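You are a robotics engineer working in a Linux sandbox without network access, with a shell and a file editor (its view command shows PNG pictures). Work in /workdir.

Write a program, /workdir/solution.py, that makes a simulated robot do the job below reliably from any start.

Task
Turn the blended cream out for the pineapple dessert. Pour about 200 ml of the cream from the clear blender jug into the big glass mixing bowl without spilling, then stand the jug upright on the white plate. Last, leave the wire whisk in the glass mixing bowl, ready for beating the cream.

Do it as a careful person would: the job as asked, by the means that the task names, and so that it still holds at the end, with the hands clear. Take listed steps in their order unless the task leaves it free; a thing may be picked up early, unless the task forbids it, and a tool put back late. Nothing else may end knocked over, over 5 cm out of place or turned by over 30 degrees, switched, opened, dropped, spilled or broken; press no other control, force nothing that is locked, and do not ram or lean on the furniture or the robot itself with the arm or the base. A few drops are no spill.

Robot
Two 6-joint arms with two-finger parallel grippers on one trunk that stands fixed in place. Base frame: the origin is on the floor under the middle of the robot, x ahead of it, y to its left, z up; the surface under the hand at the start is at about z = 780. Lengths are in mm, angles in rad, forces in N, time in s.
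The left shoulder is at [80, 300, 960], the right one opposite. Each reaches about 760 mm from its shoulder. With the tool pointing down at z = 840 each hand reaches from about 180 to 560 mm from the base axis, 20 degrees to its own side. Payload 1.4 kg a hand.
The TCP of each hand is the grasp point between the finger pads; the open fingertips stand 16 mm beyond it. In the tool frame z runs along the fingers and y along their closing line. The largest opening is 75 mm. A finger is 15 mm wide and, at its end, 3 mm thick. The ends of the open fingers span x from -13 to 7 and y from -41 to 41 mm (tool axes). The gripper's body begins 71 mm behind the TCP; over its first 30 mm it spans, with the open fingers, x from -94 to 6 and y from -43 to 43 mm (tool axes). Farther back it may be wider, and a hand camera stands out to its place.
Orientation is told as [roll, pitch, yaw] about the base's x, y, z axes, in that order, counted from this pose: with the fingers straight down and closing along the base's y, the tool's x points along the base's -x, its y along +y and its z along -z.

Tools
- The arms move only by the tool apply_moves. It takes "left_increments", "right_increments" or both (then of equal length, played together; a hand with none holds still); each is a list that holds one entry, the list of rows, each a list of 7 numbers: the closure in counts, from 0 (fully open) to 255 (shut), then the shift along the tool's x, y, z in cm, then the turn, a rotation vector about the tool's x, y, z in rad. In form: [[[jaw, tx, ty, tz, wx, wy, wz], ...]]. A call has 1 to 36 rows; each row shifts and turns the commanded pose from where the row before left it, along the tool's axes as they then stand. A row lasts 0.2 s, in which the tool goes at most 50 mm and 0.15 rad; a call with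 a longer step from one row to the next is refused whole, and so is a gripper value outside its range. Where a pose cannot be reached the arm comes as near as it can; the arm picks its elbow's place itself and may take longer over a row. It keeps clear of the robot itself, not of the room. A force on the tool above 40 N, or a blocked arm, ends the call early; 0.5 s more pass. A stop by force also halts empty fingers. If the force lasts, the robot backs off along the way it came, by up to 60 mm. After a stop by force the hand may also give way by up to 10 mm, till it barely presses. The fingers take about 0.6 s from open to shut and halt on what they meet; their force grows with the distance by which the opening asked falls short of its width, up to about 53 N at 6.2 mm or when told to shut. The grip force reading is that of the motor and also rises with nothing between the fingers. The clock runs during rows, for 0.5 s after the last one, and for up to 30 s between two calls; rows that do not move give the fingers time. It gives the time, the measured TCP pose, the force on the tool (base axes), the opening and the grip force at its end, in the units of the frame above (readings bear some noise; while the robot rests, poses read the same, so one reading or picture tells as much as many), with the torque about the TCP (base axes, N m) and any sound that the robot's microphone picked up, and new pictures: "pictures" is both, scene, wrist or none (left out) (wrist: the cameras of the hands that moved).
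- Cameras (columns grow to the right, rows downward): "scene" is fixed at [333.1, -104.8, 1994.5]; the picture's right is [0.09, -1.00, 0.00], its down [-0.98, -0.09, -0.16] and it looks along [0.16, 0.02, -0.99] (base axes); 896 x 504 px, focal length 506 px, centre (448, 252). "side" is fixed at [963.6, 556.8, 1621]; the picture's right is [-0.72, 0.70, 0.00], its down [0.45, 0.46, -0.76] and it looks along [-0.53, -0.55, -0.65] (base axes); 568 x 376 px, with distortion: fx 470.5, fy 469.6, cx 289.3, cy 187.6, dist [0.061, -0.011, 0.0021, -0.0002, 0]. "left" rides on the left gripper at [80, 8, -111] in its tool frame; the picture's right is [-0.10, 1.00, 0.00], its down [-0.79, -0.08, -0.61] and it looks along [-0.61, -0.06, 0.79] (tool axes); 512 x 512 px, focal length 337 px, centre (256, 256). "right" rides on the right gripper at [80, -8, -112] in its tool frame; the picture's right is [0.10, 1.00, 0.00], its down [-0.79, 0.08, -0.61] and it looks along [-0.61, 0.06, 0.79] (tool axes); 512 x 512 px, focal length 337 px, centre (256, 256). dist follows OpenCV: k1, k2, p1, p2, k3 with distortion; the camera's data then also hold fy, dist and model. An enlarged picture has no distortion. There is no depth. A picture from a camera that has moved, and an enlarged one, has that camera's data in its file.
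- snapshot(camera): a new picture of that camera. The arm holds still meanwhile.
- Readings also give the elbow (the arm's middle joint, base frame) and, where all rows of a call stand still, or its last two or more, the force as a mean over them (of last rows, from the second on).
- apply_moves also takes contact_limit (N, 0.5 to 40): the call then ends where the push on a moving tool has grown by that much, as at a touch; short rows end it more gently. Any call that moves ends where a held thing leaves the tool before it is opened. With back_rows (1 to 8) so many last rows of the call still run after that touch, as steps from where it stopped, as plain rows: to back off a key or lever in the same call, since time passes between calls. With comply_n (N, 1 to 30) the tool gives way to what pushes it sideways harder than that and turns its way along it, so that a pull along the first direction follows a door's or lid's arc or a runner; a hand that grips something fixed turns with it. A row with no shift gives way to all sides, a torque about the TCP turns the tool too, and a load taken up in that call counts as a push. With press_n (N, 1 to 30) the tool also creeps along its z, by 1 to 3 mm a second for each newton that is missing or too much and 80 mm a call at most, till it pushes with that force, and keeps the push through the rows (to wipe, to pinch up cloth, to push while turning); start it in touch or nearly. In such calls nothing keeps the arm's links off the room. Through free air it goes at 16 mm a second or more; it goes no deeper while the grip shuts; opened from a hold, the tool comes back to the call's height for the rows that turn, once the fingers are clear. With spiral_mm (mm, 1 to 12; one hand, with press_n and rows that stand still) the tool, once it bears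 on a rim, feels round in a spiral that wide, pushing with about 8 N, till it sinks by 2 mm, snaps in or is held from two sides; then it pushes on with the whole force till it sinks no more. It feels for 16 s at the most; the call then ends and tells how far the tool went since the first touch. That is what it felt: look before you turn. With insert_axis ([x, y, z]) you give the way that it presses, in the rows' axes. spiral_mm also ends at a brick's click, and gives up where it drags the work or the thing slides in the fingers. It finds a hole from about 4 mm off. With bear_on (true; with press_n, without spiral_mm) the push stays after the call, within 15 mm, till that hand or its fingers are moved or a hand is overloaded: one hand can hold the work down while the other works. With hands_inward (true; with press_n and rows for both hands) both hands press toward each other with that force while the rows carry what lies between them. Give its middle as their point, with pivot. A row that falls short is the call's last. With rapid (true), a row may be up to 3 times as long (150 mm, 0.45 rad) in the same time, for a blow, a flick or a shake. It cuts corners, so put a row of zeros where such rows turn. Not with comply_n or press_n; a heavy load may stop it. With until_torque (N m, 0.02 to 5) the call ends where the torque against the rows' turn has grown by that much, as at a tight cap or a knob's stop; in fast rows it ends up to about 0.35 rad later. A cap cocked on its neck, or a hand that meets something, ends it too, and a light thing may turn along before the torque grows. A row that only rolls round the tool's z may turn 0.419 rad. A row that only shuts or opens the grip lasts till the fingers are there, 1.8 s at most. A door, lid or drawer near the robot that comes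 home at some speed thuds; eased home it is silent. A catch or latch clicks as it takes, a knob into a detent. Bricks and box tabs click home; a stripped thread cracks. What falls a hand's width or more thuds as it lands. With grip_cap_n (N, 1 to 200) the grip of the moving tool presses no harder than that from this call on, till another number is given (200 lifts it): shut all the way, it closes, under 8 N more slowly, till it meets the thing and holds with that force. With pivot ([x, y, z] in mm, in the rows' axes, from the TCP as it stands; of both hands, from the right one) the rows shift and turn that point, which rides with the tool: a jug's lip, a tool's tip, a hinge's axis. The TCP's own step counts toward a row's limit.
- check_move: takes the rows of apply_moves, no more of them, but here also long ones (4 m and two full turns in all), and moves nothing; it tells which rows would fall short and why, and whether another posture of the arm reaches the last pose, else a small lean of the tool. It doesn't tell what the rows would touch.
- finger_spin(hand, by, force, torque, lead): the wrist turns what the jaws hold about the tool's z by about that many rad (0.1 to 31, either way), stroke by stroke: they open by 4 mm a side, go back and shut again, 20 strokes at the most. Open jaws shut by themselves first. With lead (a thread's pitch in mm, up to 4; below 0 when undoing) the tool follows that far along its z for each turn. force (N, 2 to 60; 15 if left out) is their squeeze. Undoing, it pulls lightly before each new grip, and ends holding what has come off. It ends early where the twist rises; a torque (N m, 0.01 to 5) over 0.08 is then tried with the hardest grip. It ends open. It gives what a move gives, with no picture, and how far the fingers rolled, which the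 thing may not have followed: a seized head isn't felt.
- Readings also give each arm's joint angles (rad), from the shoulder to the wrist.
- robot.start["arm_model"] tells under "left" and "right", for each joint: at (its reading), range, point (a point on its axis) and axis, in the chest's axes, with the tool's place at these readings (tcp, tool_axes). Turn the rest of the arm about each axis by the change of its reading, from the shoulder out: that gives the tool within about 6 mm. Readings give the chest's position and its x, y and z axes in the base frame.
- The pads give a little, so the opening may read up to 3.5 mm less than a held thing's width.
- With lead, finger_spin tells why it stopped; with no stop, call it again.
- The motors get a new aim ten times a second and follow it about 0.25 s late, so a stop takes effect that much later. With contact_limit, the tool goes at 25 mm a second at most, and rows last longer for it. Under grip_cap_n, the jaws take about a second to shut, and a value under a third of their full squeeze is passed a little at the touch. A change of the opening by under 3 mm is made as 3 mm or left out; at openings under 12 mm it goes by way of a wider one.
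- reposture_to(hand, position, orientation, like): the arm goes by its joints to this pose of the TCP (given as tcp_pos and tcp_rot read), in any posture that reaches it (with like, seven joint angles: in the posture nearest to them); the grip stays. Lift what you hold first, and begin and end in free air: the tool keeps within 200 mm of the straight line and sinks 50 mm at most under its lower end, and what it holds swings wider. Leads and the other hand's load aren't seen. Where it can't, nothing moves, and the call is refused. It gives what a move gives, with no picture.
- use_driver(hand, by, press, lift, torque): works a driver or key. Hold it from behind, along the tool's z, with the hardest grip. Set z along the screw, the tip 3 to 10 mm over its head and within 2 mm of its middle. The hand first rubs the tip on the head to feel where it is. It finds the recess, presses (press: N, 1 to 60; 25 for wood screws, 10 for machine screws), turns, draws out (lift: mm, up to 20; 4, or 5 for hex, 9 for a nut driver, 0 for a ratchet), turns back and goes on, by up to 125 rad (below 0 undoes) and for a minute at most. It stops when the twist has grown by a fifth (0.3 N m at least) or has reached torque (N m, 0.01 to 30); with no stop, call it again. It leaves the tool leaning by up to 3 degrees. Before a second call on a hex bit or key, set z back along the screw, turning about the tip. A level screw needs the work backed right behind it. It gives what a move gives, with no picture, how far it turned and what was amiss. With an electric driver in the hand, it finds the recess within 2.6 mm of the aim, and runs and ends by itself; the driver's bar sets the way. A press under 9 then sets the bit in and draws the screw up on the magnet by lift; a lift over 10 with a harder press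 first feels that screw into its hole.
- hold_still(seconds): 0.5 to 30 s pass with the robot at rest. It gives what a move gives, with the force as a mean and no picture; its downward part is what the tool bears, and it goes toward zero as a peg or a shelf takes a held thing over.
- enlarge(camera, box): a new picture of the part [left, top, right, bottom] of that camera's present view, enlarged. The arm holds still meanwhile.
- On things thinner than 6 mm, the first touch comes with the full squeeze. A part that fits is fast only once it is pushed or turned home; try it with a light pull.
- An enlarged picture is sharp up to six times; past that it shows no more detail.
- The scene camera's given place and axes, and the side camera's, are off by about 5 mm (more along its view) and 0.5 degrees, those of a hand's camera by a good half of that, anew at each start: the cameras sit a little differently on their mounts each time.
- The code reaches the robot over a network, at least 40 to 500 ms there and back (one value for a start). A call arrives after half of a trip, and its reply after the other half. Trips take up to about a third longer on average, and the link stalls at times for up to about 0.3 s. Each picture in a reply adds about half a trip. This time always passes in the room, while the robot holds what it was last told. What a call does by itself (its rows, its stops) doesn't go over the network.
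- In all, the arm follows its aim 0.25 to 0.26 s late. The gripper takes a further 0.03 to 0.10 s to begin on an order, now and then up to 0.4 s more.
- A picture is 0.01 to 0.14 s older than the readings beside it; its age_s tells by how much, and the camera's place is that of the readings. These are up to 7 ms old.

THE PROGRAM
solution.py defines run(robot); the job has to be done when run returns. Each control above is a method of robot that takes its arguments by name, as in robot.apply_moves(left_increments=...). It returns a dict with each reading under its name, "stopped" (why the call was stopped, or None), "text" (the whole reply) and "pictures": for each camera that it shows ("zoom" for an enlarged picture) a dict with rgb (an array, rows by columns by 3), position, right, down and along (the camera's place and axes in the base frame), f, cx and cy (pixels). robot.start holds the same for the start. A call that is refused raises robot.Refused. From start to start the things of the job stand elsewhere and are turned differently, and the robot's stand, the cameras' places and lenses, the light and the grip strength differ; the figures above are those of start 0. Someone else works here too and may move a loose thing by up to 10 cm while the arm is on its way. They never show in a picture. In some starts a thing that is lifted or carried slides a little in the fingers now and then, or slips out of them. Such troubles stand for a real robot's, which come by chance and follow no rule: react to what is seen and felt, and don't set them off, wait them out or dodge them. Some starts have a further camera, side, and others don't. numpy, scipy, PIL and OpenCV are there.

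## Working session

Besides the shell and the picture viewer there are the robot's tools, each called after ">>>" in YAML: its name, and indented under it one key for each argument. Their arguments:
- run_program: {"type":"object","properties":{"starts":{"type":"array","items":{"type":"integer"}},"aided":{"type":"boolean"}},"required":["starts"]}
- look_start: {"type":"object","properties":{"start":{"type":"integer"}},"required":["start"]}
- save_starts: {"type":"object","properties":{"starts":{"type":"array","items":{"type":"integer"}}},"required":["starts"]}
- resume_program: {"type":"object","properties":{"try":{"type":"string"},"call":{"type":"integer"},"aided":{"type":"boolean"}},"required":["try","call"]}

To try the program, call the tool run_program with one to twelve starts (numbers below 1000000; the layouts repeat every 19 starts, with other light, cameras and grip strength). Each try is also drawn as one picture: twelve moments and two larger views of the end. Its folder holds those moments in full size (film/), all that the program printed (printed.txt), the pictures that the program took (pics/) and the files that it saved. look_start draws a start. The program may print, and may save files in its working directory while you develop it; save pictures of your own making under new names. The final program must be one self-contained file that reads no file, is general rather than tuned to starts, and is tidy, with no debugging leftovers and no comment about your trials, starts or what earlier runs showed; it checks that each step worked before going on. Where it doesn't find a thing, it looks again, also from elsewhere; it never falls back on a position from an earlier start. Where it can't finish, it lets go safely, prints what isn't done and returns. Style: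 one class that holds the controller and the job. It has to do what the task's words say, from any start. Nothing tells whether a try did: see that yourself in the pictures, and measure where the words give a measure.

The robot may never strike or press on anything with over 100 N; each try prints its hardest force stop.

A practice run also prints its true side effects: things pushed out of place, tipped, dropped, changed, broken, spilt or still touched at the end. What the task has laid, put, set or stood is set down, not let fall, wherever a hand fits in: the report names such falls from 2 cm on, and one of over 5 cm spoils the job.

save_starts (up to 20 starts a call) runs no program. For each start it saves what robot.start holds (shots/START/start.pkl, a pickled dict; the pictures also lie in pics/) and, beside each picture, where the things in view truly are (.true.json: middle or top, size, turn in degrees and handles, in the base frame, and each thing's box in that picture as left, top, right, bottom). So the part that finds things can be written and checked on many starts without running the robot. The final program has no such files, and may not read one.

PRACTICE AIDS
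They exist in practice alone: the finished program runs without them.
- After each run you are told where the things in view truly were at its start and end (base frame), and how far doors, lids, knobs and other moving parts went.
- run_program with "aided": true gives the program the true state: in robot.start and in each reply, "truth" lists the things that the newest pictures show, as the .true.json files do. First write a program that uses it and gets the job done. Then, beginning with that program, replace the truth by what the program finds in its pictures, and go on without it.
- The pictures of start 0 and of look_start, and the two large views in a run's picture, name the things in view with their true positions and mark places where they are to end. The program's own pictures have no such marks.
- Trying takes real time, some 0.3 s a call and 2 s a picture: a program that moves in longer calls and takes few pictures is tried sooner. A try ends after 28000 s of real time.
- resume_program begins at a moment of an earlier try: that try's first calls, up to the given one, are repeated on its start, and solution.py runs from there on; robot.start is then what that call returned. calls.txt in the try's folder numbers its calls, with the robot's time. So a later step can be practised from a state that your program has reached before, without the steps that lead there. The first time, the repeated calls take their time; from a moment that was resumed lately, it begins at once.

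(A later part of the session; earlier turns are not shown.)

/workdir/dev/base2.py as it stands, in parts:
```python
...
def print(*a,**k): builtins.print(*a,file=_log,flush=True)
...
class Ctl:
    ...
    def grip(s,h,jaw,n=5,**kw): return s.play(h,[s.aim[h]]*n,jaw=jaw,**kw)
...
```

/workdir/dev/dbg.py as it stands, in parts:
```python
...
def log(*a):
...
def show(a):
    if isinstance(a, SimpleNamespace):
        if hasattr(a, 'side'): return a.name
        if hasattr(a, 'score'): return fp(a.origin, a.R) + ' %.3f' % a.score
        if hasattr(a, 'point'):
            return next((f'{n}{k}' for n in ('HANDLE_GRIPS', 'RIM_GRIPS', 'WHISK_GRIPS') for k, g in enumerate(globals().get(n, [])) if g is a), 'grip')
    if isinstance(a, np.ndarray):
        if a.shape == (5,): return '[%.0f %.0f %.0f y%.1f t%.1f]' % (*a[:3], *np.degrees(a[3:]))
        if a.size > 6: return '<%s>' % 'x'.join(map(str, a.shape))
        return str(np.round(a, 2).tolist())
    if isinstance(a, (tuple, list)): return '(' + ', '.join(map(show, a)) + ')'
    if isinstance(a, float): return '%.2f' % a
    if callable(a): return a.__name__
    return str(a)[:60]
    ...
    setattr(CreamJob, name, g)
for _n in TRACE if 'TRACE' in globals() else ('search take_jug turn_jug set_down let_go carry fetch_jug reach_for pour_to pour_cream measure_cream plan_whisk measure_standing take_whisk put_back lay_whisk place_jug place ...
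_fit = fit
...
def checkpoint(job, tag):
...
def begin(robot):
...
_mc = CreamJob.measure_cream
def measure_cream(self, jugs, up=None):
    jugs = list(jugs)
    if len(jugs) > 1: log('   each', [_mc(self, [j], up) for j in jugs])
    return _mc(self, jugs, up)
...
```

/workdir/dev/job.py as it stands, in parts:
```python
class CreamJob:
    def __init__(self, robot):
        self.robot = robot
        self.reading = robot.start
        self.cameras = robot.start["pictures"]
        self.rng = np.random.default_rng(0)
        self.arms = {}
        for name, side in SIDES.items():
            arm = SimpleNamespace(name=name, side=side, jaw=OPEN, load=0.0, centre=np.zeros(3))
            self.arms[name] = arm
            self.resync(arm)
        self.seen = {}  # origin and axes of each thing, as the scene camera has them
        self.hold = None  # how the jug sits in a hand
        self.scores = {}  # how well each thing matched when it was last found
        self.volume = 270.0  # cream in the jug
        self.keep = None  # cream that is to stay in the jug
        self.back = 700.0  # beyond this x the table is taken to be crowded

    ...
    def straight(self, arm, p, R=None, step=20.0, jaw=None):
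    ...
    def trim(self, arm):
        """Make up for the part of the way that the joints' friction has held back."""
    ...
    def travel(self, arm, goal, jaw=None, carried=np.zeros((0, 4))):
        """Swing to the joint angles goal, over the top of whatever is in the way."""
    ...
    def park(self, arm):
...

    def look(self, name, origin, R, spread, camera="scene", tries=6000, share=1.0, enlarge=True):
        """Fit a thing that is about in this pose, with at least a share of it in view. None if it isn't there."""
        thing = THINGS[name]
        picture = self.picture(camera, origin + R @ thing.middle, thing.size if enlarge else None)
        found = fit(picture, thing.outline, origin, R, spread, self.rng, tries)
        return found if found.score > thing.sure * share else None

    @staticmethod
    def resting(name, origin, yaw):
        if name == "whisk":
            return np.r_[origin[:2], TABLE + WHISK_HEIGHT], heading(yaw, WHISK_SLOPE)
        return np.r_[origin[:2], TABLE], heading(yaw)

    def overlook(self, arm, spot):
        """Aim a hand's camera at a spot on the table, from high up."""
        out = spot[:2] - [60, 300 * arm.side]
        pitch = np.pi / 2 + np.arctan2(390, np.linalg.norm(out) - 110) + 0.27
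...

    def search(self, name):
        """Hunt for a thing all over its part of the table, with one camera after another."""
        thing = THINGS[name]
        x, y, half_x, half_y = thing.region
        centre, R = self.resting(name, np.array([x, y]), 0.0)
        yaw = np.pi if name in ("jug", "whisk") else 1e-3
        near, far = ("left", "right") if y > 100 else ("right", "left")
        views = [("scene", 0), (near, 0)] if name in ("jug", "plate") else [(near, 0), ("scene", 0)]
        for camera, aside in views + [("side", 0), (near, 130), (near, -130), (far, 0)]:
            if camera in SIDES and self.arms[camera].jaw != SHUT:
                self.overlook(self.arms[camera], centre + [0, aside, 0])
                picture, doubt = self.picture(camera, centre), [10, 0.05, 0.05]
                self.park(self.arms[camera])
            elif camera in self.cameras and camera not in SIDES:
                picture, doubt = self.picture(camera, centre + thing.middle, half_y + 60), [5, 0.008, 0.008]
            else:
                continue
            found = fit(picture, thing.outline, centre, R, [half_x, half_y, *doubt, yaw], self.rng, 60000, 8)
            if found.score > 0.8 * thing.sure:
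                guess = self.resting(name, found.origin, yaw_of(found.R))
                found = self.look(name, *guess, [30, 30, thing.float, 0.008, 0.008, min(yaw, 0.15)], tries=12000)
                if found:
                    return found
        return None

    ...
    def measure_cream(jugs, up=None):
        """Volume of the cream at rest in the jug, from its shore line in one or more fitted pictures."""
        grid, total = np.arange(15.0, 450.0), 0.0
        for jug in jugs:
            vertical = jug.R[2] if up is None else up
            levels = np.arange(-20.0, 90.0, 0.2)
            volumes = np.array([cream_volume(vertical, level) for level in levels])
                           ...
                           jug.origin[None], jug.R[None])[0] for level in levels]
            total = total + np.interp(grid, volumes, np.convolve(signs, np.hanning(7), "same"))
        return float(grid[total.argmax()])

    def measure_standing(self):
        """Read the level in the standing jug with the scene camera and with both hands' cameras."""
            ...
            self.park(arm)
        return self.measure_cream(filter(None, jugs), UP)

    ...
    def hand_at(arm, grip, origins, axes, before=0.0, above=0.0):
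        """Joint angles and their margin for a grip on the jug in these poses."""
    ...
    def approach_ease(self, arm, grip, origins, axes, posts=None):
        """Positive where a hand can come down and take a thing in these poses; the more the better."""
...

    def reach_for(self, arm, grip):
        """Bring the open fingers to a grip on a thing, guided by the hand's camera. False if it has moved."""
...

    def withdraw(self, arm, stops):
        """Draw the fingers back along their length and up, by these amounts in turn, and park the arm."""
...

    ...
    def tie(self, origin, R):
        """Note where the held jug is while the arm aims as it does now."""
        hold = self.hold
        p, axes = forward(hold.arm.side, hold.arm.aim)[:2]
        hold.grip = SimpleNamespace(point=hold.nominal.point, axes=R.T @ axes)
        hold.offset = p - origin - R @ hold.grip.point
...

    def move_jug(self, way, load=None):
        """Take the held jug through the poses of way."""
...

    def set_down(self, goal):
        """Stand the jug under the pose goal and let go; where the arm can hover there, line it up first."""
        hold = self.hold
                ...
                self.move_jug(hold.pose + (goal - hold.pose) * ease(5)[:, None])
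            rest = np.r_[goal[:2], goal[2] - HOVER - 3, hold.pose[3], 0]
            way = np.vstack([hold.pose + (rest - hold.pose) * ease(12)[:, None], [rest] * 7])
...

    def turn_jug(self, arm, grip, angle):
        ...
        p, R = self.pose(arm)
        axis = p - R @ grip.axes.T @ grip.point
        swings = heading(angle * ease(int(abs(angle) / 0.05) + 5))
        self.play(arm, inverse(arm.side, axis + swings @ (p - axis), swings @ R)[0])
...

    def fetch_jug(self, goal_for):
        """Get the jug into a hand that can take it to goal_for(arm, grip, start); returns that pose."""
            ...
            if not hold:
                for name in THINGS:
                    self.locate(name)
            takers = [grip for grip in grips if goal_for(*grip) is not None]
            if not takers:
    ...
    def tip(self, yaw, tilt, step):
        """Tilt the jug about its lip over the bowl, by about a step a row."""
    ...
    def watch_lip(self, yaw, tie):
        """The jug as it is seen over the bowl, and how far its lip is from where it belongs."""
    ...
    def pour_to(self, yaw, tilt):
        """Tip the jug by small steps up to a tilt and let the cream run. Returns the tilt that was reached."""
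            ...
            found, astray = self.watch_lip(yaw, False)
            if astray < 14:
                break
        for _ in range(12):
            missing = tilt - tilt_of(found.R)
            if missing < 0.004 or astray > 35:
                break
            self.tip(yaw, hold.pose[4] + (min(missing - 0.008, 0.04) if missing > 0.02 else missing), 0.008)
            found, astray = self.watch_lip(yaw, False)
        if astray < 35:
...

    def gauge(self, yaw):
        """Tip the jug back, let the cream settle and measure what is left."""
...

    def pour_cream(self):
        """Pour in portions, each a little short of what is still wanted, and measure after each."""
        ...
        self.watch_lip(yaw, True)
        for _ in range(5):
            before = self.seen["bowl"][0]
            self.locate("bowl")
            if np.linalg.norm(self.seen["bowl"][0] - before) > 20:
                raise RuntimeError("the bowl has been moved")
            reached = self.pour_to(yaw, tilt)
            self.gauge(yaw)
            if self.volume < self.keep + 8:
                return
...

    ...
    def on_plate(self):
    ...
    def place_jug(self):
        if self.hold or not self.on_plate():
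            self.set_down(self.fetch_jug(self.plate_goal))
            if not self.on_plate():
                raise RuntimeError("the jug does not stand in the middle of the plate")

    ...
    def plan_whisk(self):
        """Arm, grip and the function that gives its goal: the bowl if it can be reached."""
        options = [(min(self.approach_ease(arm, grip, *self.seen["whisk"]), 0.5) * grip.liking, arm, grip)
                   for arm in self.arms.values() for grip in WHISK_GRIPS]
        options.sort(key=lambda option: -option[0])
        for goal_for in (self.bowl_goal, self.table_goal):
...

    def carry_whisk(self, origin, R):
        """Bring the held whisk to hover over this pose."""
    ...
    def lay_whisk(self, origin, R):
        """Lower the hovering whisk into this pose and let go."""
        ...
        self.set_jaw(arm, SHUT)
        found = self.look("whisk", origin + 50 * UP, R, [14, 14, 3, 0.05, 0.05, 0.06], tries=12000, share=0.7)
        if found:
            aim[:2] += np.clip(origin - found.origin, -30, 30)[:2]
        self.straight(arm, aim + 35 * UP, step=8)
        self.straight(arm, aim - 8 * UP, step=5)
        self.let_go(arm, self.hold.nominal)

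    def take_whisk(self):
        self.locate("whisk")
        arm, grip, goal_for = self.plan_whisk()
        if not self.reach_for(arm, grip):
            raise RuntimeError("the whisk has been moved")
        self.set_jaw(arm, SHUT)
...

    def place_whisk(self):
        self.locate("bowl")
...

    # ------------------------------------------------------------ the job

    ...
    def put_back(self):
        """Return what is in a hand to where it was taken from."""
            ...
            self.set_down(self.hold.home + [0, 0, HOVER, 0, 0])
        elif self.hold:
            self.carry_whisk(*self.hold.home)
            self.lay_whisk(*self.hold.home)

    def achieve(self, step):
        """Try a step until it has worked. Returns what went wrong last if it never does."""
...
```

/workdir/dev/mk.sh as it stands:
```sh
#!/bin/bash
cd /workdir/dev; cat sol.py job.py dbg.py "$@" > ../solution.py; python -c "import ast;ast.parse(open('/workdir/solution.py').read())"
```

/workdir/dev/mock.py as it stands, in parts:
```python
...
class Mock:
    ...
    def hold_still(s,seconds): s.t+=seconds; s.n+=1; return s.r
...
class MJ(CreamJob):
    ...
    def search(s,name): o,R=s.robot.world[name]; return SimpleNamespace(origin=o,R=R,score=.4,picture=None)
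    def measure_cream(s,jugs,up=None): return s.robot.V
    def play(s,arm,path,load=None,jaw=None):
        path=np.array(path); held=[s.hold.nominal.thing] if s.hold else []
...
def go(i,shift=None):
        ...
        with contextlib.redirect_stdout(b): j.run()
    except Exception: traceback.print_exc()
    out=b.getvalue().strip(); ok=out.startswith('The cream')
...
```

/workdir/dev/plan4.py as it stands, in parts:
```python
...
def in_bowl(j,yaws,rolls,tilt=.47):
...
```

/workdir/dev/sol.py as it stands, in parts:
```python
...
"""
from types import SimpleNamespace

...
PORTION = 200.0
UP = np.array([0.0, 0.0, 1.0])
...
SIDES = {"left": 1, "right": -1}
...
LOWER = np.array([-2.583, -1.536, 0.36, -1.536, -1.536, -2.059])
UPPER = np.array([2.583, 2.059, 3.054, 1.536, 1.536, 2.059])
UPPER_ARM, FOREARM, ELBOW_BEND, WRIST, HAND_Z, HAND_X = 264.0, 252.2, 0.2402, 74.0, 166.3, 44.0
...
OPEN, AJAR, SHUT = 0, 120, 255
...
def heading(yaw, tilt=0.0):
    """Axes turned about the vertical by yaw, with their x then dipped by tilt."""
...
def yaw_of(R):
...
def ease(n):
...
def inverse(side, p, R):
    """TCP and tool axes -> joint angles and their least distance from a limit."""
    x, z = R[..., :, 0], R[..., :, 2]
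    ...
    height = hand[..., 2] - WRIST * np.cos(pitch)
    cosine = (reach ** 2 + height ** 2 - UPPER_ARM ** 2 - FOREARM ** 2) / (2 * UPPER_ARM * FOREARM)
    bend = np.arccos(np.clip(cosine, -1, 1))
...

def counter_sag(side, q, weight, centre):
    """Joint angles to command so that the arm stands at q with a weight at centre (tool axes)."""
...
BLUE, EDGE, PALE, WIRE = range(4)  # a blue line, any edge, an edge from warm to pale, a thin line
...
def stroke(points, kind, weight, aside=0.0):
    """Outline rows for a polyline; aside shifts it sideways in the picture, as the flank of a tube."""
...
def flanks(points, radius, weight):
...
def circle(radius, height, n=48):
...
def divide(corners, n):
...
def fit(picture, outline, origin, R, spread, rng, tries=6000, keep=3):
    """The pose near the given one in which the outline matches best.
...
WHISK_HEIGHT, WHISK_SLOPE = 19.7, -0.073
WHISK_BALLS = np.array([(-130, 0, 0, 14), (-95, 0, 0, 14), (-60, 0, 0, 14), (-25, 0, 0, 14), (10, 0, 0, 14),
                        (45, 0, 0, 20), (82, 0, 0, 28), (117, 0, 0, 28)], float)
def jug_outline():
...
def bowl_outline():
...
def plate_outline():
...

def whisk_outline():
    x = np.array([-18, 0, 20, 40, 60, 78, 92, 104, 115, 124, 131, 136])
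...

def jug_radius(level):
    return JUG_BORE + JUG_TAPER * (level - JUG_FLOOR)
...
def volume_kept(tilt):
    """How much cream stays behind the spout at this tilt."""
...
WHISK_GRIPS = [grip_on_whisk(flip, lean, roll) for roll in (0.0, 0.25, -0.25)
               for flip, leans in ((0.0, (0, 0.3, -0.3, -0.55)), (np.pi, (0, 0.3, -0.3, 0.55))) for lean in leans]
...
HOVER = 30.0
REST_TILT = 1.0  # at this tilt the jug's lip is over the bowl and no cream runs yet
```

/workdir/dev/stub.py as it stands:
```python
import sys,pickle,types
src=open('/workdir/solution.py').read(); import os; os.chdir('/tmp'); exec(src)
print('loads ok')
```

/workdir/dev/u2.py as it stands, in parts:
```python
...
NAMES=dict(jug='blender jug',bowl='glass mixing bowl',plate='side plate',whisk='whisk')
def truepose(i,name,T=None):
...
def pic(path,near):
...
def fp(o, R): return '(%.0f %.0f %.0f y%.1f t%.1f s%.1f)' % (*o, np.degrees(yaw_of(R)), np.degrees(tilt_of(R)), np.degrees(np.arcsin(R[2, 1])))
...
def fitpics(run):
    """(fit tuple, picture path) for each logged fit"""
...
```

View /tmp/a.png

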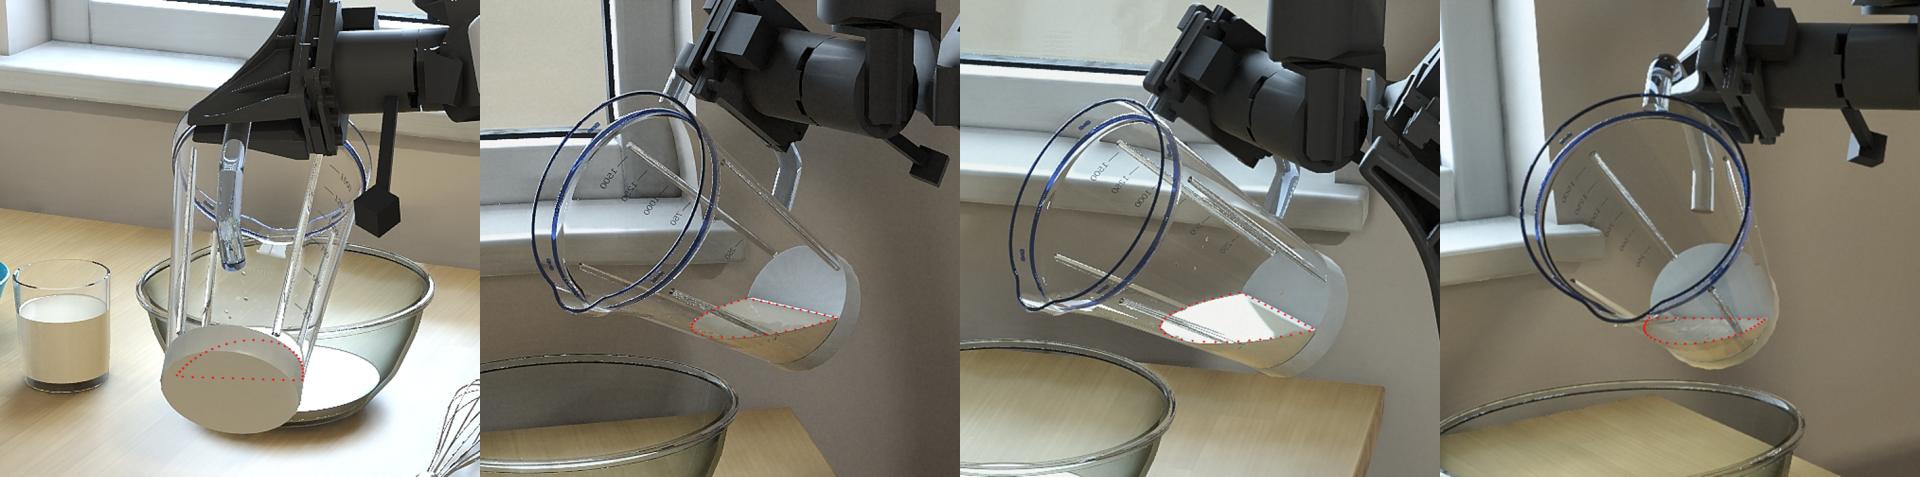

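```bash
cd /workdir/dev; python - <<'E'
s=open('sol.py').read()
def rep(a,b):
    global s
    assert s.count(a)==1,(s.count(a),a); s=s.replace(a,b)
def between(a,b,new):
    global s
    i=s.index(a); j=s.index(b,i); s=s[:i]+new+s[j:]
between('    cosine = (reach ** 2','def counter_sag','''    span = np.hypot(reach, height)
    cosine = (span ** 2 - UPPER_ARM ** 2 - FOREARM ** 2) / (2 * UPPER_ARM * FOREARM)
    bend = np.arccos(np.clip(cosine, -1, 0.98))
    q2 = np.arctan2(reach, height) - np.arctan2(FOREARM * np.sin(bend), UPPER_ARM + FOREARM * np.cos(bend))
    q3 = bend + ELBOW_BEND
    q = np.stack([q1, q2, q3, pitch - q2 - q3, q5, q6], -1)
    return q, np.minimum(np.minimum(q - LOWER, UPPER - q).min(-1), (UPPER_ARM + FOREARM - span) / 130)


''')
rep('joint angles and their least distance from a limit."""','joint angles and how far they are from a limit or from full stretch."""')
between('def whisk_outline','def jug_radius','''def steel_outline(weight):
    """The whisk's handle: pale steel whose flanks mirror the table."""
    axis = divide([(-131, 0, 0), (-24, 0, 0)], 14)
    return np.vstack([flanks(axis, 10, 0.43 * weight), stroke(axis, PALE, 0.28 * weight, 8),
                      stroke(axis[::-1], PALE, 0.28 * weight, 8)])


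def whisk_outline():
    x = np.array([-14, 15, 40, 60, 78, 92, 104, 115, 124, 131, 137])
    r = np.array([4.5, 9.5, 15.7, 21, 24.7, 26, 25.2, 22.3, 18, 12, 3])
    wires = [stroke(np.c_[x, r * np.cos(a), r * np.sin(a)], WIRE, 0.15) for a in np.arange(10) * np.pi / 5]
    ends = [stroke(circle(9, end, 8)[:, [2, 0, 1]], EDGE, 0.03) for end in (-133, -21)]
    bare = [flanks(divide([(a, 0, 0), (b, 0, 0)], 4), aside, -0.08) for a, b, aside in
            ((-200, -155, 10), (-200, -155, 20), (-110, -10, 26), (160, 205, 10), (160, 205, 24))]
    return np.vstack(wires + ends + bare + [steel_outline(0.3)])


def handle_outline():
    """What a hand's camera sees of the whisk from close by."""
    return np.vstack([steel_outline(0.7), stroke(divide([(-136, 7, 0), (-136, -7, 0)], 4), PALE, 0.15),
                      stroke(circle(9.5, -25, 12)[3:10, ::-1] * [1, 1, -1], EDGE, 0.06),
                      flanks(divide([(-16, 0, 0), (25, 0, 0)], 5), np.linspace(4.5, 12, 6), 0.1),
                      flanks(divide([(-175, 0, 0), (-145, 0, 0)], 4), 9, -0.1)])


# middle, size: what an enlarged picture has to show; sure: the least match that counts as seen;
# rise: the doubt in height; spin: the doubt in yaw; region: x, y and how far round that to search.
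THINGS = {
    "jug": SimpleNamespace(outline=jug_outline(), middle=[-10, 0, 115], size=170, sure=0.25,
                           rise=6, spin=np.pi, region=(620, 20, 220, 280)),
    "bowl": SimpleNamespace(outline=bowl_outline(), middle=[0, 0, 55], size=150, sure=0.16,
                            rise=4, spin=0.001, region=(590, -260, 200, 280)),
    "plate": SimpleNamespace(outline=plate_outline(), middle=[0, 0, 15], size=135, sure=0.33,
                             rise=6, spin=0.001, region=(540, 280, 210, 260)),
    "whisk": SimpleNamespace(outline=whisk_outline(), middle=[0, 0, 0], size=190, sure=0.23,
                             rise=1, spin=np.pi, region=(460, -20, 150, 260)),
    "handle": SimpleNamespace(outline=handle_outline(), middle=[-80, 0, 0], sure=0.29),
}


''')
open('sol.py','w').write(s)

s=open('job.py').read()
between('    def search(self, name)','    @staticmethod\n    def measure_cream','''    def look_again(self, name, rough):
        """Make sure of a rough find in an enlarged picture of the scene camera."""
        thing = THINGS[name]
        spread = [30, 30, thing.rise, 0.008, 0.008, min(thing.spin, 0.15)]
        return self.look(name, *self.resting(name, rough.origin, yaw_of(rough.R)), spread, tries=12000)

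    def scan(self, name, camera, centre, half_x, half_y):
        """The best match of a thing, turned any way, on a part of the table."""
        thing = THINGS[name]
        centre, R = self.resting(name, centre, 0.0)
        picture = self.picture(camera, centre + thing.middle, None if camera in SIDES else half_y + thing.size - 80)
        doubt = [10, 0.05, 0.05] if camera in SIDES else [5, 0.008, 0.008]
        return fit(picture, thing.outline, centre, R, [half_x, half_y, *doubt, thing.spin], self.rng, 60000, 8)

    def search(self, name):
        """Hunt for a thing all over its part of the table, with one camera after another."""
        thing = THINGS[name]
        x, y, half_x, half_y = thing.region
        near, far = ("left", "right") if y > 100 else ("right", "left")
        views = [("scene", 0), (near, 0)] if name in ("jug", "plate") else [(near, 0), ("scene", 0)]
        for camera, aside in views + [("side", 0), (near, 130), (near, -130), (far, 0)]:
            arm = self.arms.get(camera)
            if camera not in self.cameras or arm and arm.jaw == SHUT:
                continue
            if arm:
                self.overlook(arm, np.array([x - 20, y + aside]))
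            rough = self.scan(name, camera, np.array([x, y]), half_x, half_y)
            if arm:
                self.park(arm)
            found = self.look_again(name, rough) if rough.score > 0.8 * thing.sure else None
            if found:
                return found
            if arm and name == "whisk" and rough.score > 1.4 * thing.sure:
                return rough  # the scene camera may not have it in view
        return None

    def locate(self, name):
        """Find a thing anew: where it last stood, else near there, else anywhere. Returns the fit."""
        finds = []

        def best():
            return max(filter(None, finds), key=lambda find: find.score, default=None)

        def matches_like_before(share):
            return best() and best().score > share * self.scores[name]

        if name in self.seen:
            finds.append(self.look(name, *self.seen[name], [12, 12, THINGS[name].rise, 0.008, 0.008, 0.05]))
            if not matches_like_before(0.8):
                finds.append(self.look_again(name, self.scan(name, "scene", self.seen[name][0], 120, 120)))
        if not matches_like_before(0.55):
            finds.append(self.search(name))
        found = best()
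        if not found:
            raise RuntimeError(f"the {name} is nowhere to be seen")
        self.seen[name], self.scores[name] = self.resting(name, found.origin, yaw_of(found.R)), found.score
        return found

    def confirm(self, name):
        """Make sure that a thing still stands where the present move expects it."""
        before = self.seen[name][0]
        if np.linalg.norm((self.locate(name).origin - before)[:2]) > 16:
            raise RuntimeError(f"the {name} has been moved")

''')
rep('''"""Volume of the cream at rest in the jug, from its shore line in one or more fitted pictures."""''','''"""Volume of the cream at rest, from its shore line in fitted pictures of the jug, and how well that shows."""''')
rep('''np.convolve(signs, np.hanning(7), "same"))
        return float(grid[total.argmax()])''','''np.convolve(signs, np.hanning(7) / 3, "same"))
        return float(grid[total.argmax()]), total.max()''')
rep('''        return self.measure_cream(filter(None, jugs), UP)''','''        volume, plainness = self.measure_cream(filter(None, jugs), UP)
        if plainness < 0.25 or volume < 0.8 * PORTION:
            raise RuntimeError("no portion of cream shows in the jug")
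        return volume''')
between('    def reach_for(','    def withdraw','''    def sight(self, arm, grip, origin, R, first):
        """The pose of a thing as the camera of the approaching hand has it. None if it isn't there."""
        if grip.thing == "jug":
            spread = [18, 18, 12, 0.07, 0.07, 0.07] if first else [6, 6, 6, 0.02, 0.02, 0.02]
            found = self.look("jug", origin, R, spread, arm.name, 12000, 0.5, False)
            return found and (found.origin, found.R)
        spread = [28, 28, 2, 0.015, 0.015, 0.08] if first else [4, 4, 2, 0.015, 0.015, 0.02]
        found = self.look("handle", origin, R, spread, arm.name, 30000, enlarge=False)
        if not found or np.linalg.norm(found.origin - origin) > 50:
            return None
        return np.r_[found.origin[:2], origin[2]], heading(yaw_of(found.R), WHISK_SLOPE)

    def reach_for(self, arm, grip):
        """Bring the open fingers to a grip on a thing, guided by the hand's camera. False if it has moved."""
        origin, R = self.seen[grip.thing]
        self.travel(arm, self.hand_at(arm, grip, origin, R, *grip.approach[0])[0], AJAR)
        if grip.thing == "jug":
            if not self.look("jug", origin, R, [4, 4, 4, 0.008, 0.008, 0.02], share=0.6):
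                self.park(arm)
                return False
            origin = origin + 10 * UP
        for k, ((gap, above), step) in enumerate(zip(grip.approach[1:], (35, 18, 12, 10))):
            axes = R @ grip.axes
            went = self.straight(arm, origin + R @ grip.point - gap * axes[:, 2] + above * UP, axes, step)
            pose = went and (self.sight(arm, grip, origin, R, k == 0) if k < 2 else (origin, R))
            if not pose:
                self.withdraw(arm, np.array(grip.approach[k::-1]) - (gap, above))
                return False
            origin, R = pose
            if k in (1, 2):
                self.trim(arm)
        return True

''')
rep('''    def set_down(self, goal):
        """Stand the jug under the pose goal and let go; where the arm can hover there, line it up first."""''','''    def set_down(self, goal, onto=None):
        """Stand the jug under the pose goal and let go; where the arm can hover there, line it up first."""''')
rep('''            rest = np.r_[goal[:2], goal[2] - HOVER - 3''','''            if onto:
                self.confirm(onto)
            rest = np.r_[goal[:2], goal[2] - HOVER - 3''')
rep('''        axis = p - R @ grip.axes.T @ grip.point
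''','''        axis = p - R @ grip.axes.T @ (grip.point * [1, 1, 0])
''')
rep('''                for name in THINGS:
                    self.locate(name)
''','''                for name in ("jug", "bowl", "plate"):
                    self.locate(name)
                with suppress(RuntimeError):
                    self.locate("whisk")
''')
rep('''            if astray < 14:
                break
''','''            if astray < 14:
                break
        try:
            self.confirm("bowl")
        except RuntimeError:
            self.move_jug(hold.pose + (resting - hold.pose) * ease(12)[:, None])
            raise
''')
rep('''        hold = self.hold
        onset = min(''','''        hold = self.hold
        resting = hold.pose
        onset = min(''')
between('    def gauge(','    def pour_cream','''    def gauge(self, yaw, reached):
        """Tip the jug back and measure what is left; where the cream is out of sight, go by the tilt reached."""
        self.tip(yaw, REST_TILT, 0.05)
        self.reading = self.robot.hold_still(seconds=4)
        volume, plainness = self.measure_cream([self.watch_lip(yaw, True)[0]])
        return volume if plainness > 0.19 else volume_kept(reached)

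''')
rep('''            before = self.seen["bowl"][0]
            self.locate("bowl")
            if np.linalg.norm(self.seen["bowl"][0] - before) > 20:
                raise RuntimeError("the bowl has been moved")
            reached = self.pour_to(yaw, tilt)
            self.gauge(yaw)
''','''            self.confirm("bowl")
            reached = self.pour_to(yaw, tilt)
            self.volume = self.gauge(yaw, reached)
''')
rep('''        if self.hold or not self.on_plate():
            self.set_down(self.fetch_jug(self.plate_goal))
''','''        if self.hold:
            self.locate("plate")
        if self.hold or not self.on_plate():
            self.set_down(self.fetch_jug(self.plate_goal), "plate")
''')
between('    def place_whisk','    # ------------------------------------------------------------ the job','''    def in_bowl(self):
        """Whether the whisk shows in the bowl, lying any way round."""
        middle = self.locate("bowl").origin + 84 * UP
        for camera in ("scene", "side"):
            if camera in self.cameras:
                found = self.look("whisk", middle, heading(0.0, 0.47), [50, 50, 5, 0.06, 0.06, np.pi], camera, 60000)
                if found and np.linalg.norm(found.origin + 92 * found.R[:, 0] - middle + 42 * UP) < 55:
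                    return True
        return False

    def place_whisk(self):
        if not self.hold and "whisk" not in self.seen and self.in_bowl():
            return
        for _ in range(2):
            self.locate("bowl")
            if not self.hold:
                self.take_whisk()
            goal_for = self.hold.goal_for
            goal = goal_for(self.hold.arm, self.hold.nominal)
            if not goal:
                self.put_back()
                raise RuntimeError("the whisk cannot be brought to the bowl")
            self.carry_whisk(*goal)
            self.confirm("bowl")
            self.lay_whisk(*goal)
            if goal_for == self.bowl_goal:
                break
        if not self.in_bowl():
            raise RuntimeError("the whisk does not lie in the bowl")

''')
open('job.py','w').write(s)
s=open('sol.py').read()
rep('from types import','from contextlib import suppress\nfrom types import')
open('sol.py','w').write(s)
E
cat > v.py <<'E'
exec(open('u2.py').read())
M=THINGS['whisk'].outline
for s in (0,1,2,7,9,10):
    L=fitpics(f'029_start{s}')
    B=[(f,p) for f,p in L if f[1]=='bowl' and f[9]['f']>340]; W=[(f,p) for f,p in L if f[1]=='whisk' and f[8]['centre'][2]>850 and f[8]['centre'][2]<890]
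    for tag,(f,p) in [('empty',b) for b in (B[0],B[len(B)//2])]+[('in',w) for w in W[-1:]]+[('last',B[-1])]:
        mid=B[-1][0][5]+84*UP; c=pic(p,mid)
        g=fit(c,M,mid,heading(0,.47),[50,50,5,.06,.06,np.pi],rng,60000,3)
        print(s,tag,f[0],'%.2f'%g.score,fp(g.origin,g.R),round(np.linalg.norm(g.origin+92*g.R[:,0]-mid+42*UP)))
E
python v.py
```

```text
0 empty 22 0.15 (682 -285 873 y167.0 t28.5 s2.6) 91
0 empty 43 0.24 (518 -376 870 y43.9 t20.5 s4.5) 41
0 in 104 0.64 (599 -394 876 y121.9 t24.8 s-0.1) 36
0 last 118 0.63 (598 -393 878 y121.7 t25.5 s0.1) 37
1 empty 22 0.20 (603 -390 856 y175.6 t19.9 s2.9) 37
1 empty 92 0.20 (568 -413 859 y80.5 t26.1 s7.5) 75
1 last 148 0.19 (612 -343 861 y-110.8 t25.3 s0.6) 38
2 empty 22 0.30 (692 -251 854 y-113.2 t19.9 s1.1) 88
2 empty 153 0.20 (677 -175 866 y-77.1 t24.8 s2.2) 61
2 last 205 0.23 (689 -216 860 y-178.7 t27.5 s-1.7) 42
7 empty 22 0.27 (637 -213 871 y101.0 t29.2 s-5.6) 95
7 empty 125 0.20 (733 -191 869 y160.0 t29.1 s-1.4) 70
7 in 211 0.46 (643 -314 858 y82.4 t23.3 s6.7) 18
7 last 225 0.47 (642 -313 861 y83.2 t21.1 s7.9) 16
9 empty 22 0.30 (673 -309 865 y-106.9 t19.5 s-0.7) 61
9 empty 90 0.25 (629 -308 863 y-96.3 t21.0 s3.0) 49
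9 in 147 0.51 (617 -447 861 y92.3 t25.4 s9.2) 18
9 last 161 0.52 (617 -436 861 y92.5 t23.6 s8.6) 6
10 empty 22 0.27 (643 -110 856 y-59.6 t19.2 s-4.1) 98
10 empty 82 0.21 (675 -128 862 y164.8 t26.8 s-1.4) 81
10 in 126 0.44 (619 -153 857 y-111.2 t28.0 s0.1) 43
10 last 140 0.43 (626 -164 853 y-113.2 t26.8 s5.4) 56
```

```bash
cd /workdir/dev; python - <<'E'
s=open('job.py').read()
def rep(a,b,n=1):
    global s
    assert s.count(a)==n,(s.count(a),a); s=s.replace(a,b)
def between(a,b,new):
    global s
    i=s.index(a); j=s.index(b,i); s=s[:i]+new+s[j:]
between('    def in_bowl','    def place_whisk','''    def in_bowl(self):
        """Whether the whisk shows in the bowl, lying any way round."""
        middle, R = self.locate("bowl").origin + 84 * UP, heading(0.0, 0.47)
        if any(self.look("whisk", middle, R, [50, 50, 5, 0.06, 0.06, np.pi], camera, 60000, 1.55)
               for camera in ("scene", "side") if camera in self.cameras):
            return True
        arm = self.arms["left" if middle[1] > 0 else "right"]
        self.overlook(arm, middle)
        found = self.look("whisk", middle, R, [70, 70, 15, 0.08, 0.08, np.pi], arm.name, 60000, 1.55)
        self.park(arm)
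        return bool(found)

''')
rep('''        if np.linalg.norm((self.locate(name).origin - before)[:2]) > 16:''','''        if np.linalg.norm((self.locate(name).origin - before)[:2]) > (12 if name == "plate" else 20):''')
rep('tries=12000, share=0.7)\n        if found:\n            aim','tries=12000, share=1.1)\n        if found:\n            aim')
rep('''        self.straight(arm, aim - 8 * UP, step=5)
''','''        for depth in (8, 20, 32):
            self.straight(arm, aim - depth * UP, step=5)
            if self.pose(arm)[0][2] > aim[2] - depth + 11:
                break
''')
rep('''        for _ in range(5):
            try:''','''        for _ in range(7):
            try:''')
open('job.py','w').write(s)
s=open('mock.py').read()
rep("return s.robot.V\n","return s.robot.V,.5\n    def scan(s,name,*a): return s.search(name)\n    def in_bowl(s): return np.linalg.norm((s.robot.world['whisk'][0]-s.robot.world['bowl'][0])[:2])<80\n")
open('mock.py','w').write(s)
s=open('dbg.py').read()
rep("[_mc(self, [j], up) for j in jugs]","[show(_mc(self, [j], up)) for j in jugs]")
rep("if isinstance(a, float)","if isinstance(a, (float, np.floating))")
rep("search take_jug","search scan in_bowl gauge take_jug")
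open('dbg.py','w').write(s)
E
cat > f3.py <<'E'
_ach=CreamJob.achieve
def achieve(self,step):
    r=_ach(self,step); checkpoint(self,step.__name__); return r
CreamJob.achieve=achieve
@guarded
def run(robot):
    j=begin(robot); j.run()
    if not j.hold:
        global PORTION; PORTION=0
        v=j.measure_standing(); log('FINAL keep',j.keep,'wedge',j.volume,'upright',v); print('poured', j.keep+203-v)
E
(OMP_NUM_THREADS=1 python mock.py 0 1 2 3 4 5 6 7 8 9 > /tmp/w0.txt 2>&1 &  OMP_NUM_THREADS=1 python mock.py 10 11 12 13 14 15 16 17 18 > /tmp/w1.txt 2>&1; wait); cat /tmp/w0.txt /tmp/w1.txt
```

```text
Traceback (most recent call last):
  File "/workdir/dev/mock.py", line 48, in <module>
    for i in map(int,sys.argv[1:]) if sys.argv[1:] else range(19): print(go(i)[1],flush=True)
                                                                         ~~^^^
  File "/workdir/dev/mock.py", line 41, in go
    r=Mock(i,shift); j=MJ(r); r.job=j; t=time.time(); import io,contextlib; b=io.StringIO()
  File "/workdir/dev/mock.py", line 6, in __init__
    s.start=pickle.load(open('../shots/0/start.pkl','rb')); s.t=0; s.n=0; s.r=dict(s.start); s.notes=[]; s.world={n:truepose(i,n) for n in THINGS}; s.V=275; s.minm=9; s.maxsag=0; s.minc=(999,'')
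                                                                                                                    ~~~~~~~~^^^^^
  File "<string>", line 7, in truepose
KeyError: 'handle'
Traceback (most recent call last):
  File "/workdir/dev/mock.py", line 48, in <module>
    for i in map(int,sys.argv[1:]) if sys.argv[1:] else range(19): print(go(i)[1],flush=True)
                                                                         ~~^^^
  File "/workdir/dev/mock.py", line 41, in go
    r=Mock(i,shift); j=MJ(r); r.job=j; t=time.time(); import io,contextlib; b=io.StringIO()
  File "/workdir/dev/mock.py", line 6, in __init__
    s.start=pickle.load(open('../shots/0/start.pkl','rb')); s.t=0; s.n=0; s.r=dict(s.start); s.notes=[]; s.world={n:truepose(i,n) for n in THINGS}; s.V=275; s.minm=9; s.maxsag=0; s.minc=(999,'')
                                                                                                                    ~~~~~~~~^^^^^
  File "<string>", line 7, in truepose
KeyError: 'handle'
```

```bash
cd /workdir/dev; sed -i 's/for n in THINGS}/for n in NAMES}/' mock.py; (OMP_NUM_THREADS=1 python mock.py 0 1 2 3 4 5 6 7 8 9 > /tmp/w0.txt 2>&1 &  OMP_NUM_THREADS=1 python mock.py 10 11 12 13 14 15 16 17 18 > /tmp/w1.txt 2>&1; wait); cat /tmp/w0.txt /tmp/w1.txt | cut -c1-220
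```

```text
Traceback (most recent call last):
  File "/workdir/dev/mock.py", line 43, in go
    with contextlib.redirect_stdout(b): j.run()
                                        ~~~~~^^
  File "<string>", line 786, in run
  File "<string>", line 776, in achieve
  File "<string>", line 634, in place_jug
TypeError: MJ.set_down() takes 2 positional arguments but 3 were given
0  taker+ down(500,-100,-100) takel+ V72 t178 n49 m0.09 sag41 c(73, 'park') cpu0 
Traceback (most recent call last):
  File "/workdir/dev/mock.py", line 43, in go
    with contextlib.redirect_stdout(b): j.run()
                                        ~~~~~^^
  File "<string>", line 786, in run
  File "<string>", line 776, in achieve
  File "<string>", line 634, in place_jug
TypeError: MJ.set_down() takes 2 positional arguments but 3 were given
1  taker+ V72 t128 n34 m0.09 sag47 c(117, 'reach_for') cpu0 
Traceback (most recent call last):
  File "/workdir/dev/mock.py", line 43, in go
    with contextlib.redirect_stdout(b): j.run()
                                        ~~~~~^^
  File "<string>", line 786, in run
  File "<string>", line 776, in achieve
  File "<string>", line 634, in place_jug
TypeError: MJ.set_down() takes 2 positional arguments but 3 were given
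2  takel- down!(650,25,80) taker- down(650,0,59) takel- V72 t223 n64 m0.09 sag66 c(116, 'park') cpu1 
Traceback (most recent call last):
  File "/workdir/dev/mock.py", line 43, in go
    with contextlib.redirect_stdout(b): j.run()
                                        ~~~~~^^
  File "<string>", line 786, in run
  File "<string>", line 776, in achieve
  File "<string>", line 634, in place_jug
TypeError: MJ.set_down() takes 2 positional arguments but 3 were given
3  takel- down(575,50,100) taker- down(575,25,70) takel- V72 t227 n64 m0.09 sag65 c(81, 'park') cpu1 
Traceback (most recent call last):
  File "/workdir/dev/mock.py", line 43, in go
    with contextlib.redirect_stdout(b): j.run()
                                        ~~~~~^^
  File "<string>", line 786, in run
  File "<string>", line 776, in achieve
  File "<string>", line 634, in place_jug
TypeError: MJ.set_down() takes 2 positional arguments but 3 were given
4  taker- V72 t129 n34 m0.09 sag43 c(117, 'reach_for') cpu0 
Traceback (most recent call last):
  File "/workdir/dev/mock.py", line 43, in go
    with contextlib.redirect_stdout(b): j.run()
                                        ~~~~~^^
  File "<string>", line 786, in run
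  File "<string>", line 776, in achieve
  File "<string>", line 634, in place_jug
TypeError: MJ.set_down() takes 2 positional arguments but 3 were given
5  taker+ down(550,-25,-90) takel+ V72 t177 n49 m0.09 sag48 c(81, 'park') cpu0 
Traceback (most recent call last):
  File "/workdir/dev/mock.py", line 43, in go
    with contextlib.redirect_stdout(b): j.run()
                                        ~~~~~^^
  File "<string>", line 786, in run
  File "<string>", line 776, in achieve
  File "<string>", line 634, in place_jug
TypeError: MJ.set_down() takes 2 positional arguments but 3 were given
6  taker+ V72 t129 n34 m0.09 sag47 c(117, 'reach_for') cpu0 
Traceback (most recent call last):
  File "/workdir/dev/mock.py", line 43, in go
    with contextlib.redirect_stdout(b): j.run()
                                        ~~~~~^^
  File "<string>", line 786, in run
  File "<string>", line 776, in achieve
  File "<string>", line 634, in place_jug
TypeError: MJ.set_down() takes 2 positional arguments but 3 were given
7  turnr-30 turnl-55 taker- down(575,0,70) takel- V72 t253 n77 m0.09 sag65 c(66, 'reach_for') cpu1 
Traceback (most recent call last):
  File "/workdir/dev/mock.py", line 43, in go
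    with contextlib.redirect_stdout(b): j.run()
                                        ~~~~~^^
  File "<string>", line 786, in run
  File "<string>", line 776, in achieve
  File "<string>", line 634, in place_jug
TypeError: MJ.set_down() takes 2 positional arguments but 3 were given
8  taker+ down!(575,175,-50) takel+ V72 t173 n48 m0.09 sag43 c(117, 'reach_for') cpu0 
Traceback (most recent call last):
  File "/workdir/dev/mock.py", line 43, in go
    with contextlib.redirect_stdout(b): j.run()
                                        ~~~~~^^
  File "<string>", line 786, in run
  File "<string>", line 776, in achieve
  File "<string>", line 634, in place_jug
TypeError: MJ.set_down() takes 2 positional arguments but 3 were given
9  taker- down(575,-100,59) takel- V72 t178 n49 m0.09 sag60 c(117, 'reach_for') cpu0 
Traceback (most recent call last):
  File "/workdir/dev/mock.py", line 43, in go
    with contextlib.redirect_stdout(b): j.run()
                                        ~~~~~^^
  File "<string>", line 786, in run
  File "<string>", line 776, in achieve
  File "<string>", line 634, in place_jug
TypeError: MJ.set_down() takes 2 positional arguments but 3 were given
10  takel+ V72 t128 n34 m0.09 sag56 c(116, 'reach_for') cpu0 
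Traceback (most recent call last):
  File "/workdir/dev/mock.py", line 43, in go
    with contextlib.redirect_stdout(b): j.run()
                                        ~~~~~^^
  File "<string>", line 786, in run
  File "<string>", line 776, in achieve
  File "<string>", line 634, in place_jug
TypeError: MJ.set_down() takes 2 positional arguments but 3 were given
11  turnl-25 turnl-30 turnl-35 taker- down(600,125,70) takel- V72 t286 n91 m0.09 sag68 c(66, 'reach_for') cpu2 
Traceback (most recent call last):
  File "/workdir/dev/mock.py", line 43, in go
    with contextlib.redirect_stdout(b): j.run()
                                        ~~~~~^^
  File "<string>", line 786, in run
  File "<string>", line 776, in achieve
  File "<string>", line 634, in place_jug
TypeError: MJ.set_down() takes 2 positional arguments but 3 were given
12  taker+ down(600,-100,-100) takel+ V72 t177 n49 m0.09 sag49 c(88, 'park') cpu0 
Traceback (most recent call last):
  File "/workdir/dev/mock.py", line 43, in go
    with contextlib.redirect_stdout(b): j.run()
                                        ~~~~~^^
  File "<string>", line 786, in run
  File "<string>", line 776, in achieve
  File "<string>", line 634, in place_jug
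TypeError: MJ.set_down() takes 2 positional arguments but 3 were given
13  taker- V72 t129 n34 m0.09 sag48 c(117, 'reach_for') cpu0 
14   V275 t47 n8 m0.09 sag0 c(371, 'overlook') cpu2 Stopped because no hand can get at the jug's handle. Not done: pouring
Traceback (most recent call last):
  File "/workdir/dev/mock.py", line 43, in go
    with contextlib.redirect_stdout(b): j.run()
                                        ~~~~~^^
  File "<string>", line 786, in run
  File "<string>", line 776, in achieve
  File "<string>", line 634, in place_jug
TypeError: MJ.set_down() takes 2 positional arguments but 3 were given
15  taker- down(525,150,80) takel- V72 t178 n49 m0.09 sag67 c(111, 'reach_for') cpu0 
Traceback (most recent call last):
  File "/workdir/dev/mock.py", line 43, in go
    with contextlib.redirect_stdout(b): j.run()
                                        ~~~~~^^
  File "<string>", line 786, in run
  File "<string>", line 776, in achieve
  File "<string>", line 634, in place_jug
TypeError: MJ.set_down() takes 2 positional arguments but 3 were given
16  takel+ down!(575,25,-70) taker+ down(575,25,-70) takel+ V72 t221 n63 m0.09 sag66 c(111, 'reach_for') cpu1 
Traceback (most recent call last):
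  File "/workdir/dev/mock.py", line 43, in go
    with contextlib.redirect_stdout(b): j.run()
                                        ~~~~~^^
  File "<string>", line 786, in run
  File "<string>", line 776, in achieve
  File "<string>", line 634, in place_jug
TypeError: MJ.set_down() takes 2 positional arguments but 3 were given
17  takel+ down!(600,-100,-90) taker+ down(600,-100,-90) takel+ V72 t223 n63 m0.09 sag56 c(104, 'reach_for') cpu1 
Traceback (most recent call last):
  File "/workdir/dev/mock.py", line 43, in go
    with contextlib.redirect_stdout(b): j.run()
                                        ~~~~~^^
  File "<string>", line 786, in run
  File "<string>", line 776, in achieve
  File "<string>", line 634, in place_jug
TypeError: MJ.set_down() takes 2 positional arguments but 3 were given
18  taker+ down(550,0,-90) takel+ V72 t178 n49 m0.09 sag48 c(77, 'park') cpu0 
```

```bash
cd /workdir/dev; sed -i 's/def set_down(s,g): \(.*\)super().set_down(g)/def set_down(s,g,*a): \1super().set_down(g,*a)/; s/except Exception: traceback.print_exc()/except Exception as e: print(i,"EXC",repr(e),traceback.extract_tb(e.__traceback__)[-1][1:3])/' mock.py; for d in 100 70 40; do sed -i -E "s|- span\) / [0-9]+\)|- span) / $d)|" sol.py; python mock.py 14 | cut -c1-200; done; python - <<'E'
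exec(open('/workdir/dev/u2.py').read())
for i in range(19): print(i,*[n[0]+'(%d,%d,%d)'%(*truepose(i,n)[0][:2],np.degrees(yaw_of(truepose(i,n)[1]))) for n in NAMES])
E
```

```text
14  taker- down(600,0,70) takel- down(556,293,110) whiskr18y-100 V72 t269 n80 m0.03 sag69 c(18, 'carry_whisk') cpu1 
14  taker- down(600,0,70) takel- down(556,293,110) whiskr18y-90 V72 t268 n80 m0.04 sag69 c(19, 'carry_whisk') cpu1 
14  taker- down!(650,75,100) takel- down(556,293,110) whiskr18y-90 V72 t263 n79 m0.07 sag47 c(19, 'carry_whisk') cpu1 
0 j(630,-61,-38) b(581,-351,0) p(468,302,0) w(372,-78,-91)
1 j(643,-43,-5) b(563,-398,0) p(494,236,0) w(446,-65,89)
2 j(707,-35,9) b(620,-270,0) p(570,210,0) w(460,-80,-89)
3 j(637,-21,-1) b(627,-265,0) p(533,309,0) w(441,-139,-98)
4 j(628,-1,76) b(550,-405,0) p(482,248,0) w(410,-80,-89)
5 j(641,-15,-79) b(583,-256,0) p(457,320,0) w(410,-30,-89)
6 j(597,-48,-66) b(530,-377,0) p(481,249,0) w(410,-80,-89)
7 j(629,0,-175) b(629,-253,0) p(629,239,0) w(445,-45,83)
8 j(689,69,-19) b(620,-170,0) p(502,357,0) w(447,8,83)
9 j(672,-2,100) b(608,-345,0) p(518,316,0) w(483,53,-106)
10 j(605,82,-100) b(570,-170,0) p(459,363,0) w(392,-41,-89)
11 j(660,71,175) b(620,-170,0) p(494,347,0) w(460,20,-89)
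12 j(657,-10,-48) b(632,-338,0) p(588,282,0) w(460,-30,-89)
13 j(652,42,95) b(585,-241,0) p(442,204,0) w(401,-120,-92)
14 j(749,49,95) b(670,-220,0) p(556,293,0) w(488,-55,99)
15 j(554,16,112) b(565,-343,0) p(461,344,0) w(410,-30,-89)
16 j(650,30,-89) b(613,-195,0) p(571,275,0) w(438,-22,-89)
17 j(659,64,-88) b(592,-338,0) p(482,307,0) w(429,12,92)
18 j(637,28,-22) b(583,-223,0) p(485,338,0) w(410,-30,-89)
```

```bash
cd /workdir/dev; sed -i -E "s|- span\) / [0-9]+\)|- span) / 60)|" sol.py; cat > mr.py <<'E'
__name__='x'; exec(open('mock.py').read())
part=int(sys.argv[1]); N=int(sys.argv[2]); bad=0; n=0
def shapes(name,o,R):
    return {'jug':[(o,62),(o-95*R[:,0],20)],'bowl':[(o,116)],'plate':[(o,100)],'whisk':[(o+x*R[:,0],r) for x,_,_,r in WHISK_BALLS]}[name]
for i in range(part,19,2):
    ok,t=go(i)
    if not ok or '!limit' in t: print(t[:200])
    g=np.random.default_rng(i); W={k:truepose(i,k) for k in NAMES}
    for name in list(NAMES)*N:
        for _ in range(200):
            a=g.uniform(0,6.28); d=g.uniform(50,100)*np.array([np.cos(a),np.sin(a),0]); A=shapes(name,W[name][0]+d,W[name][1])
            if any(p[0]-.6*r<350 or p[0]+r>max(740,max(q[0]+s for q,s in shapes(name,*W[name]))) for p,r in A): continue
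            if all(np.linalg.norm((p-q)[:2])>r+s+10 for k in W if k!=name for p,r in A for q,s in shapes(k,*W[k])): break
        else: continue
        ok,t=go(i,{name:np.round(d)}); n+=1
        if not ok: bad+=1; print(t.replace('array','')[:210],flush=True)
print(bad,'of',n)
E
(OMP_NUM_THREADS=1 python mr.py 0 2 > /tmp/w0.txt 2>&1 &  OMP_NUM_THREADS=1 python mr.py 1 2 > /tmp/w1.txt 2>&1; wait); cat /tmp/w0.txt /tmp/w1.txt | head -40
```

```text
8 {'bowl': ([-37.,  81.,   0.])} turnl-30 taker+ down!(575,175,-50) takel+ down(502,357,-105) V72 t253 n71 m0.09 sag48 c(66, 'reach_for') cpu1 Stopped because no hand can get at the whisk. Not done: leaving the
1 of 80
7 {'whisk': ([59.,  4.,  0.])} turnl-55 turnl-35 taker- down!(629,0,95) V72 t233 n70 m0.09 sag46 c(66, 'reach_for') cpu2 Stopped because there is no place to pass the jug on. Not done: standi
9 {'whisk': ([99., -8.,  0.])} taker- down(500,125,80) takel- down(518,316,105) V72 t220 n58 m0.09 sag63 c(101, 'reach_for') cpu1 Stopped because no hand can get at the whisk. Not done: leaving the wh
2 of 72
```

```bash
cd /workdir/dev; python - <<'E'
s=open('job.py').read()
def rep(a,b,n=1):
    global s
    assert s.count(a)==n,(s.count(a),a); s=s.replace(a,b)
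rep('''        options = [(min(self.approach_ease(arm, grip, *self.seen["whisk"]), 0.5) * grip.liking, arm, grip)
                   for arm in self.arms.values() for grip in WHISK_GRIPS]
''','''        options = [(min(self.approach_ease(arm, grip, *self.seen["whisk"]), 0.7) * grip.liking
                    * 0.7 ** sum(grip is used for used in self.tried), arm, grip)
                   for arm in self.arms.values() for grip in WHISK_GRIPS]
''')
rep('''        arm, grip, goal_for = self.plan_whisk()
''','''        arm, grip, goal_for = self.plan_whisk()
        self.tried.append(grip)
''')
rep('''        self.volume = 270.0''','''        self.tried = []  # grips that have been tried on the whisk
        self.volume = 270.0''')
open('job.py','w').write(s)
E
python mock.py 2 9 14 | cut -c1-200; ./mk.sh f3.py; python stub.py
```

```text
2  takel- down!(650,25,80) taker- down(650,0,59) takel- down(570,210,100) whiskr7y-124 V72 t311 n95 m0.04 sag66 c(48, 'park') cpu1 
9  taker- down(575,-100,59) takel- down(518,316,105) whiskl9y-120 whiskr15y122 V72 t323 n101 m0.09 sag60 c(31, 'carry_whisk') cpu2 
14  taker- down(600,0,70) takel- down(556,293,110) whiskr18y-90 V72 t268 n80 m0.05 sag69 c(19, 'carry_whisk') cpu1 
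loads ok
```

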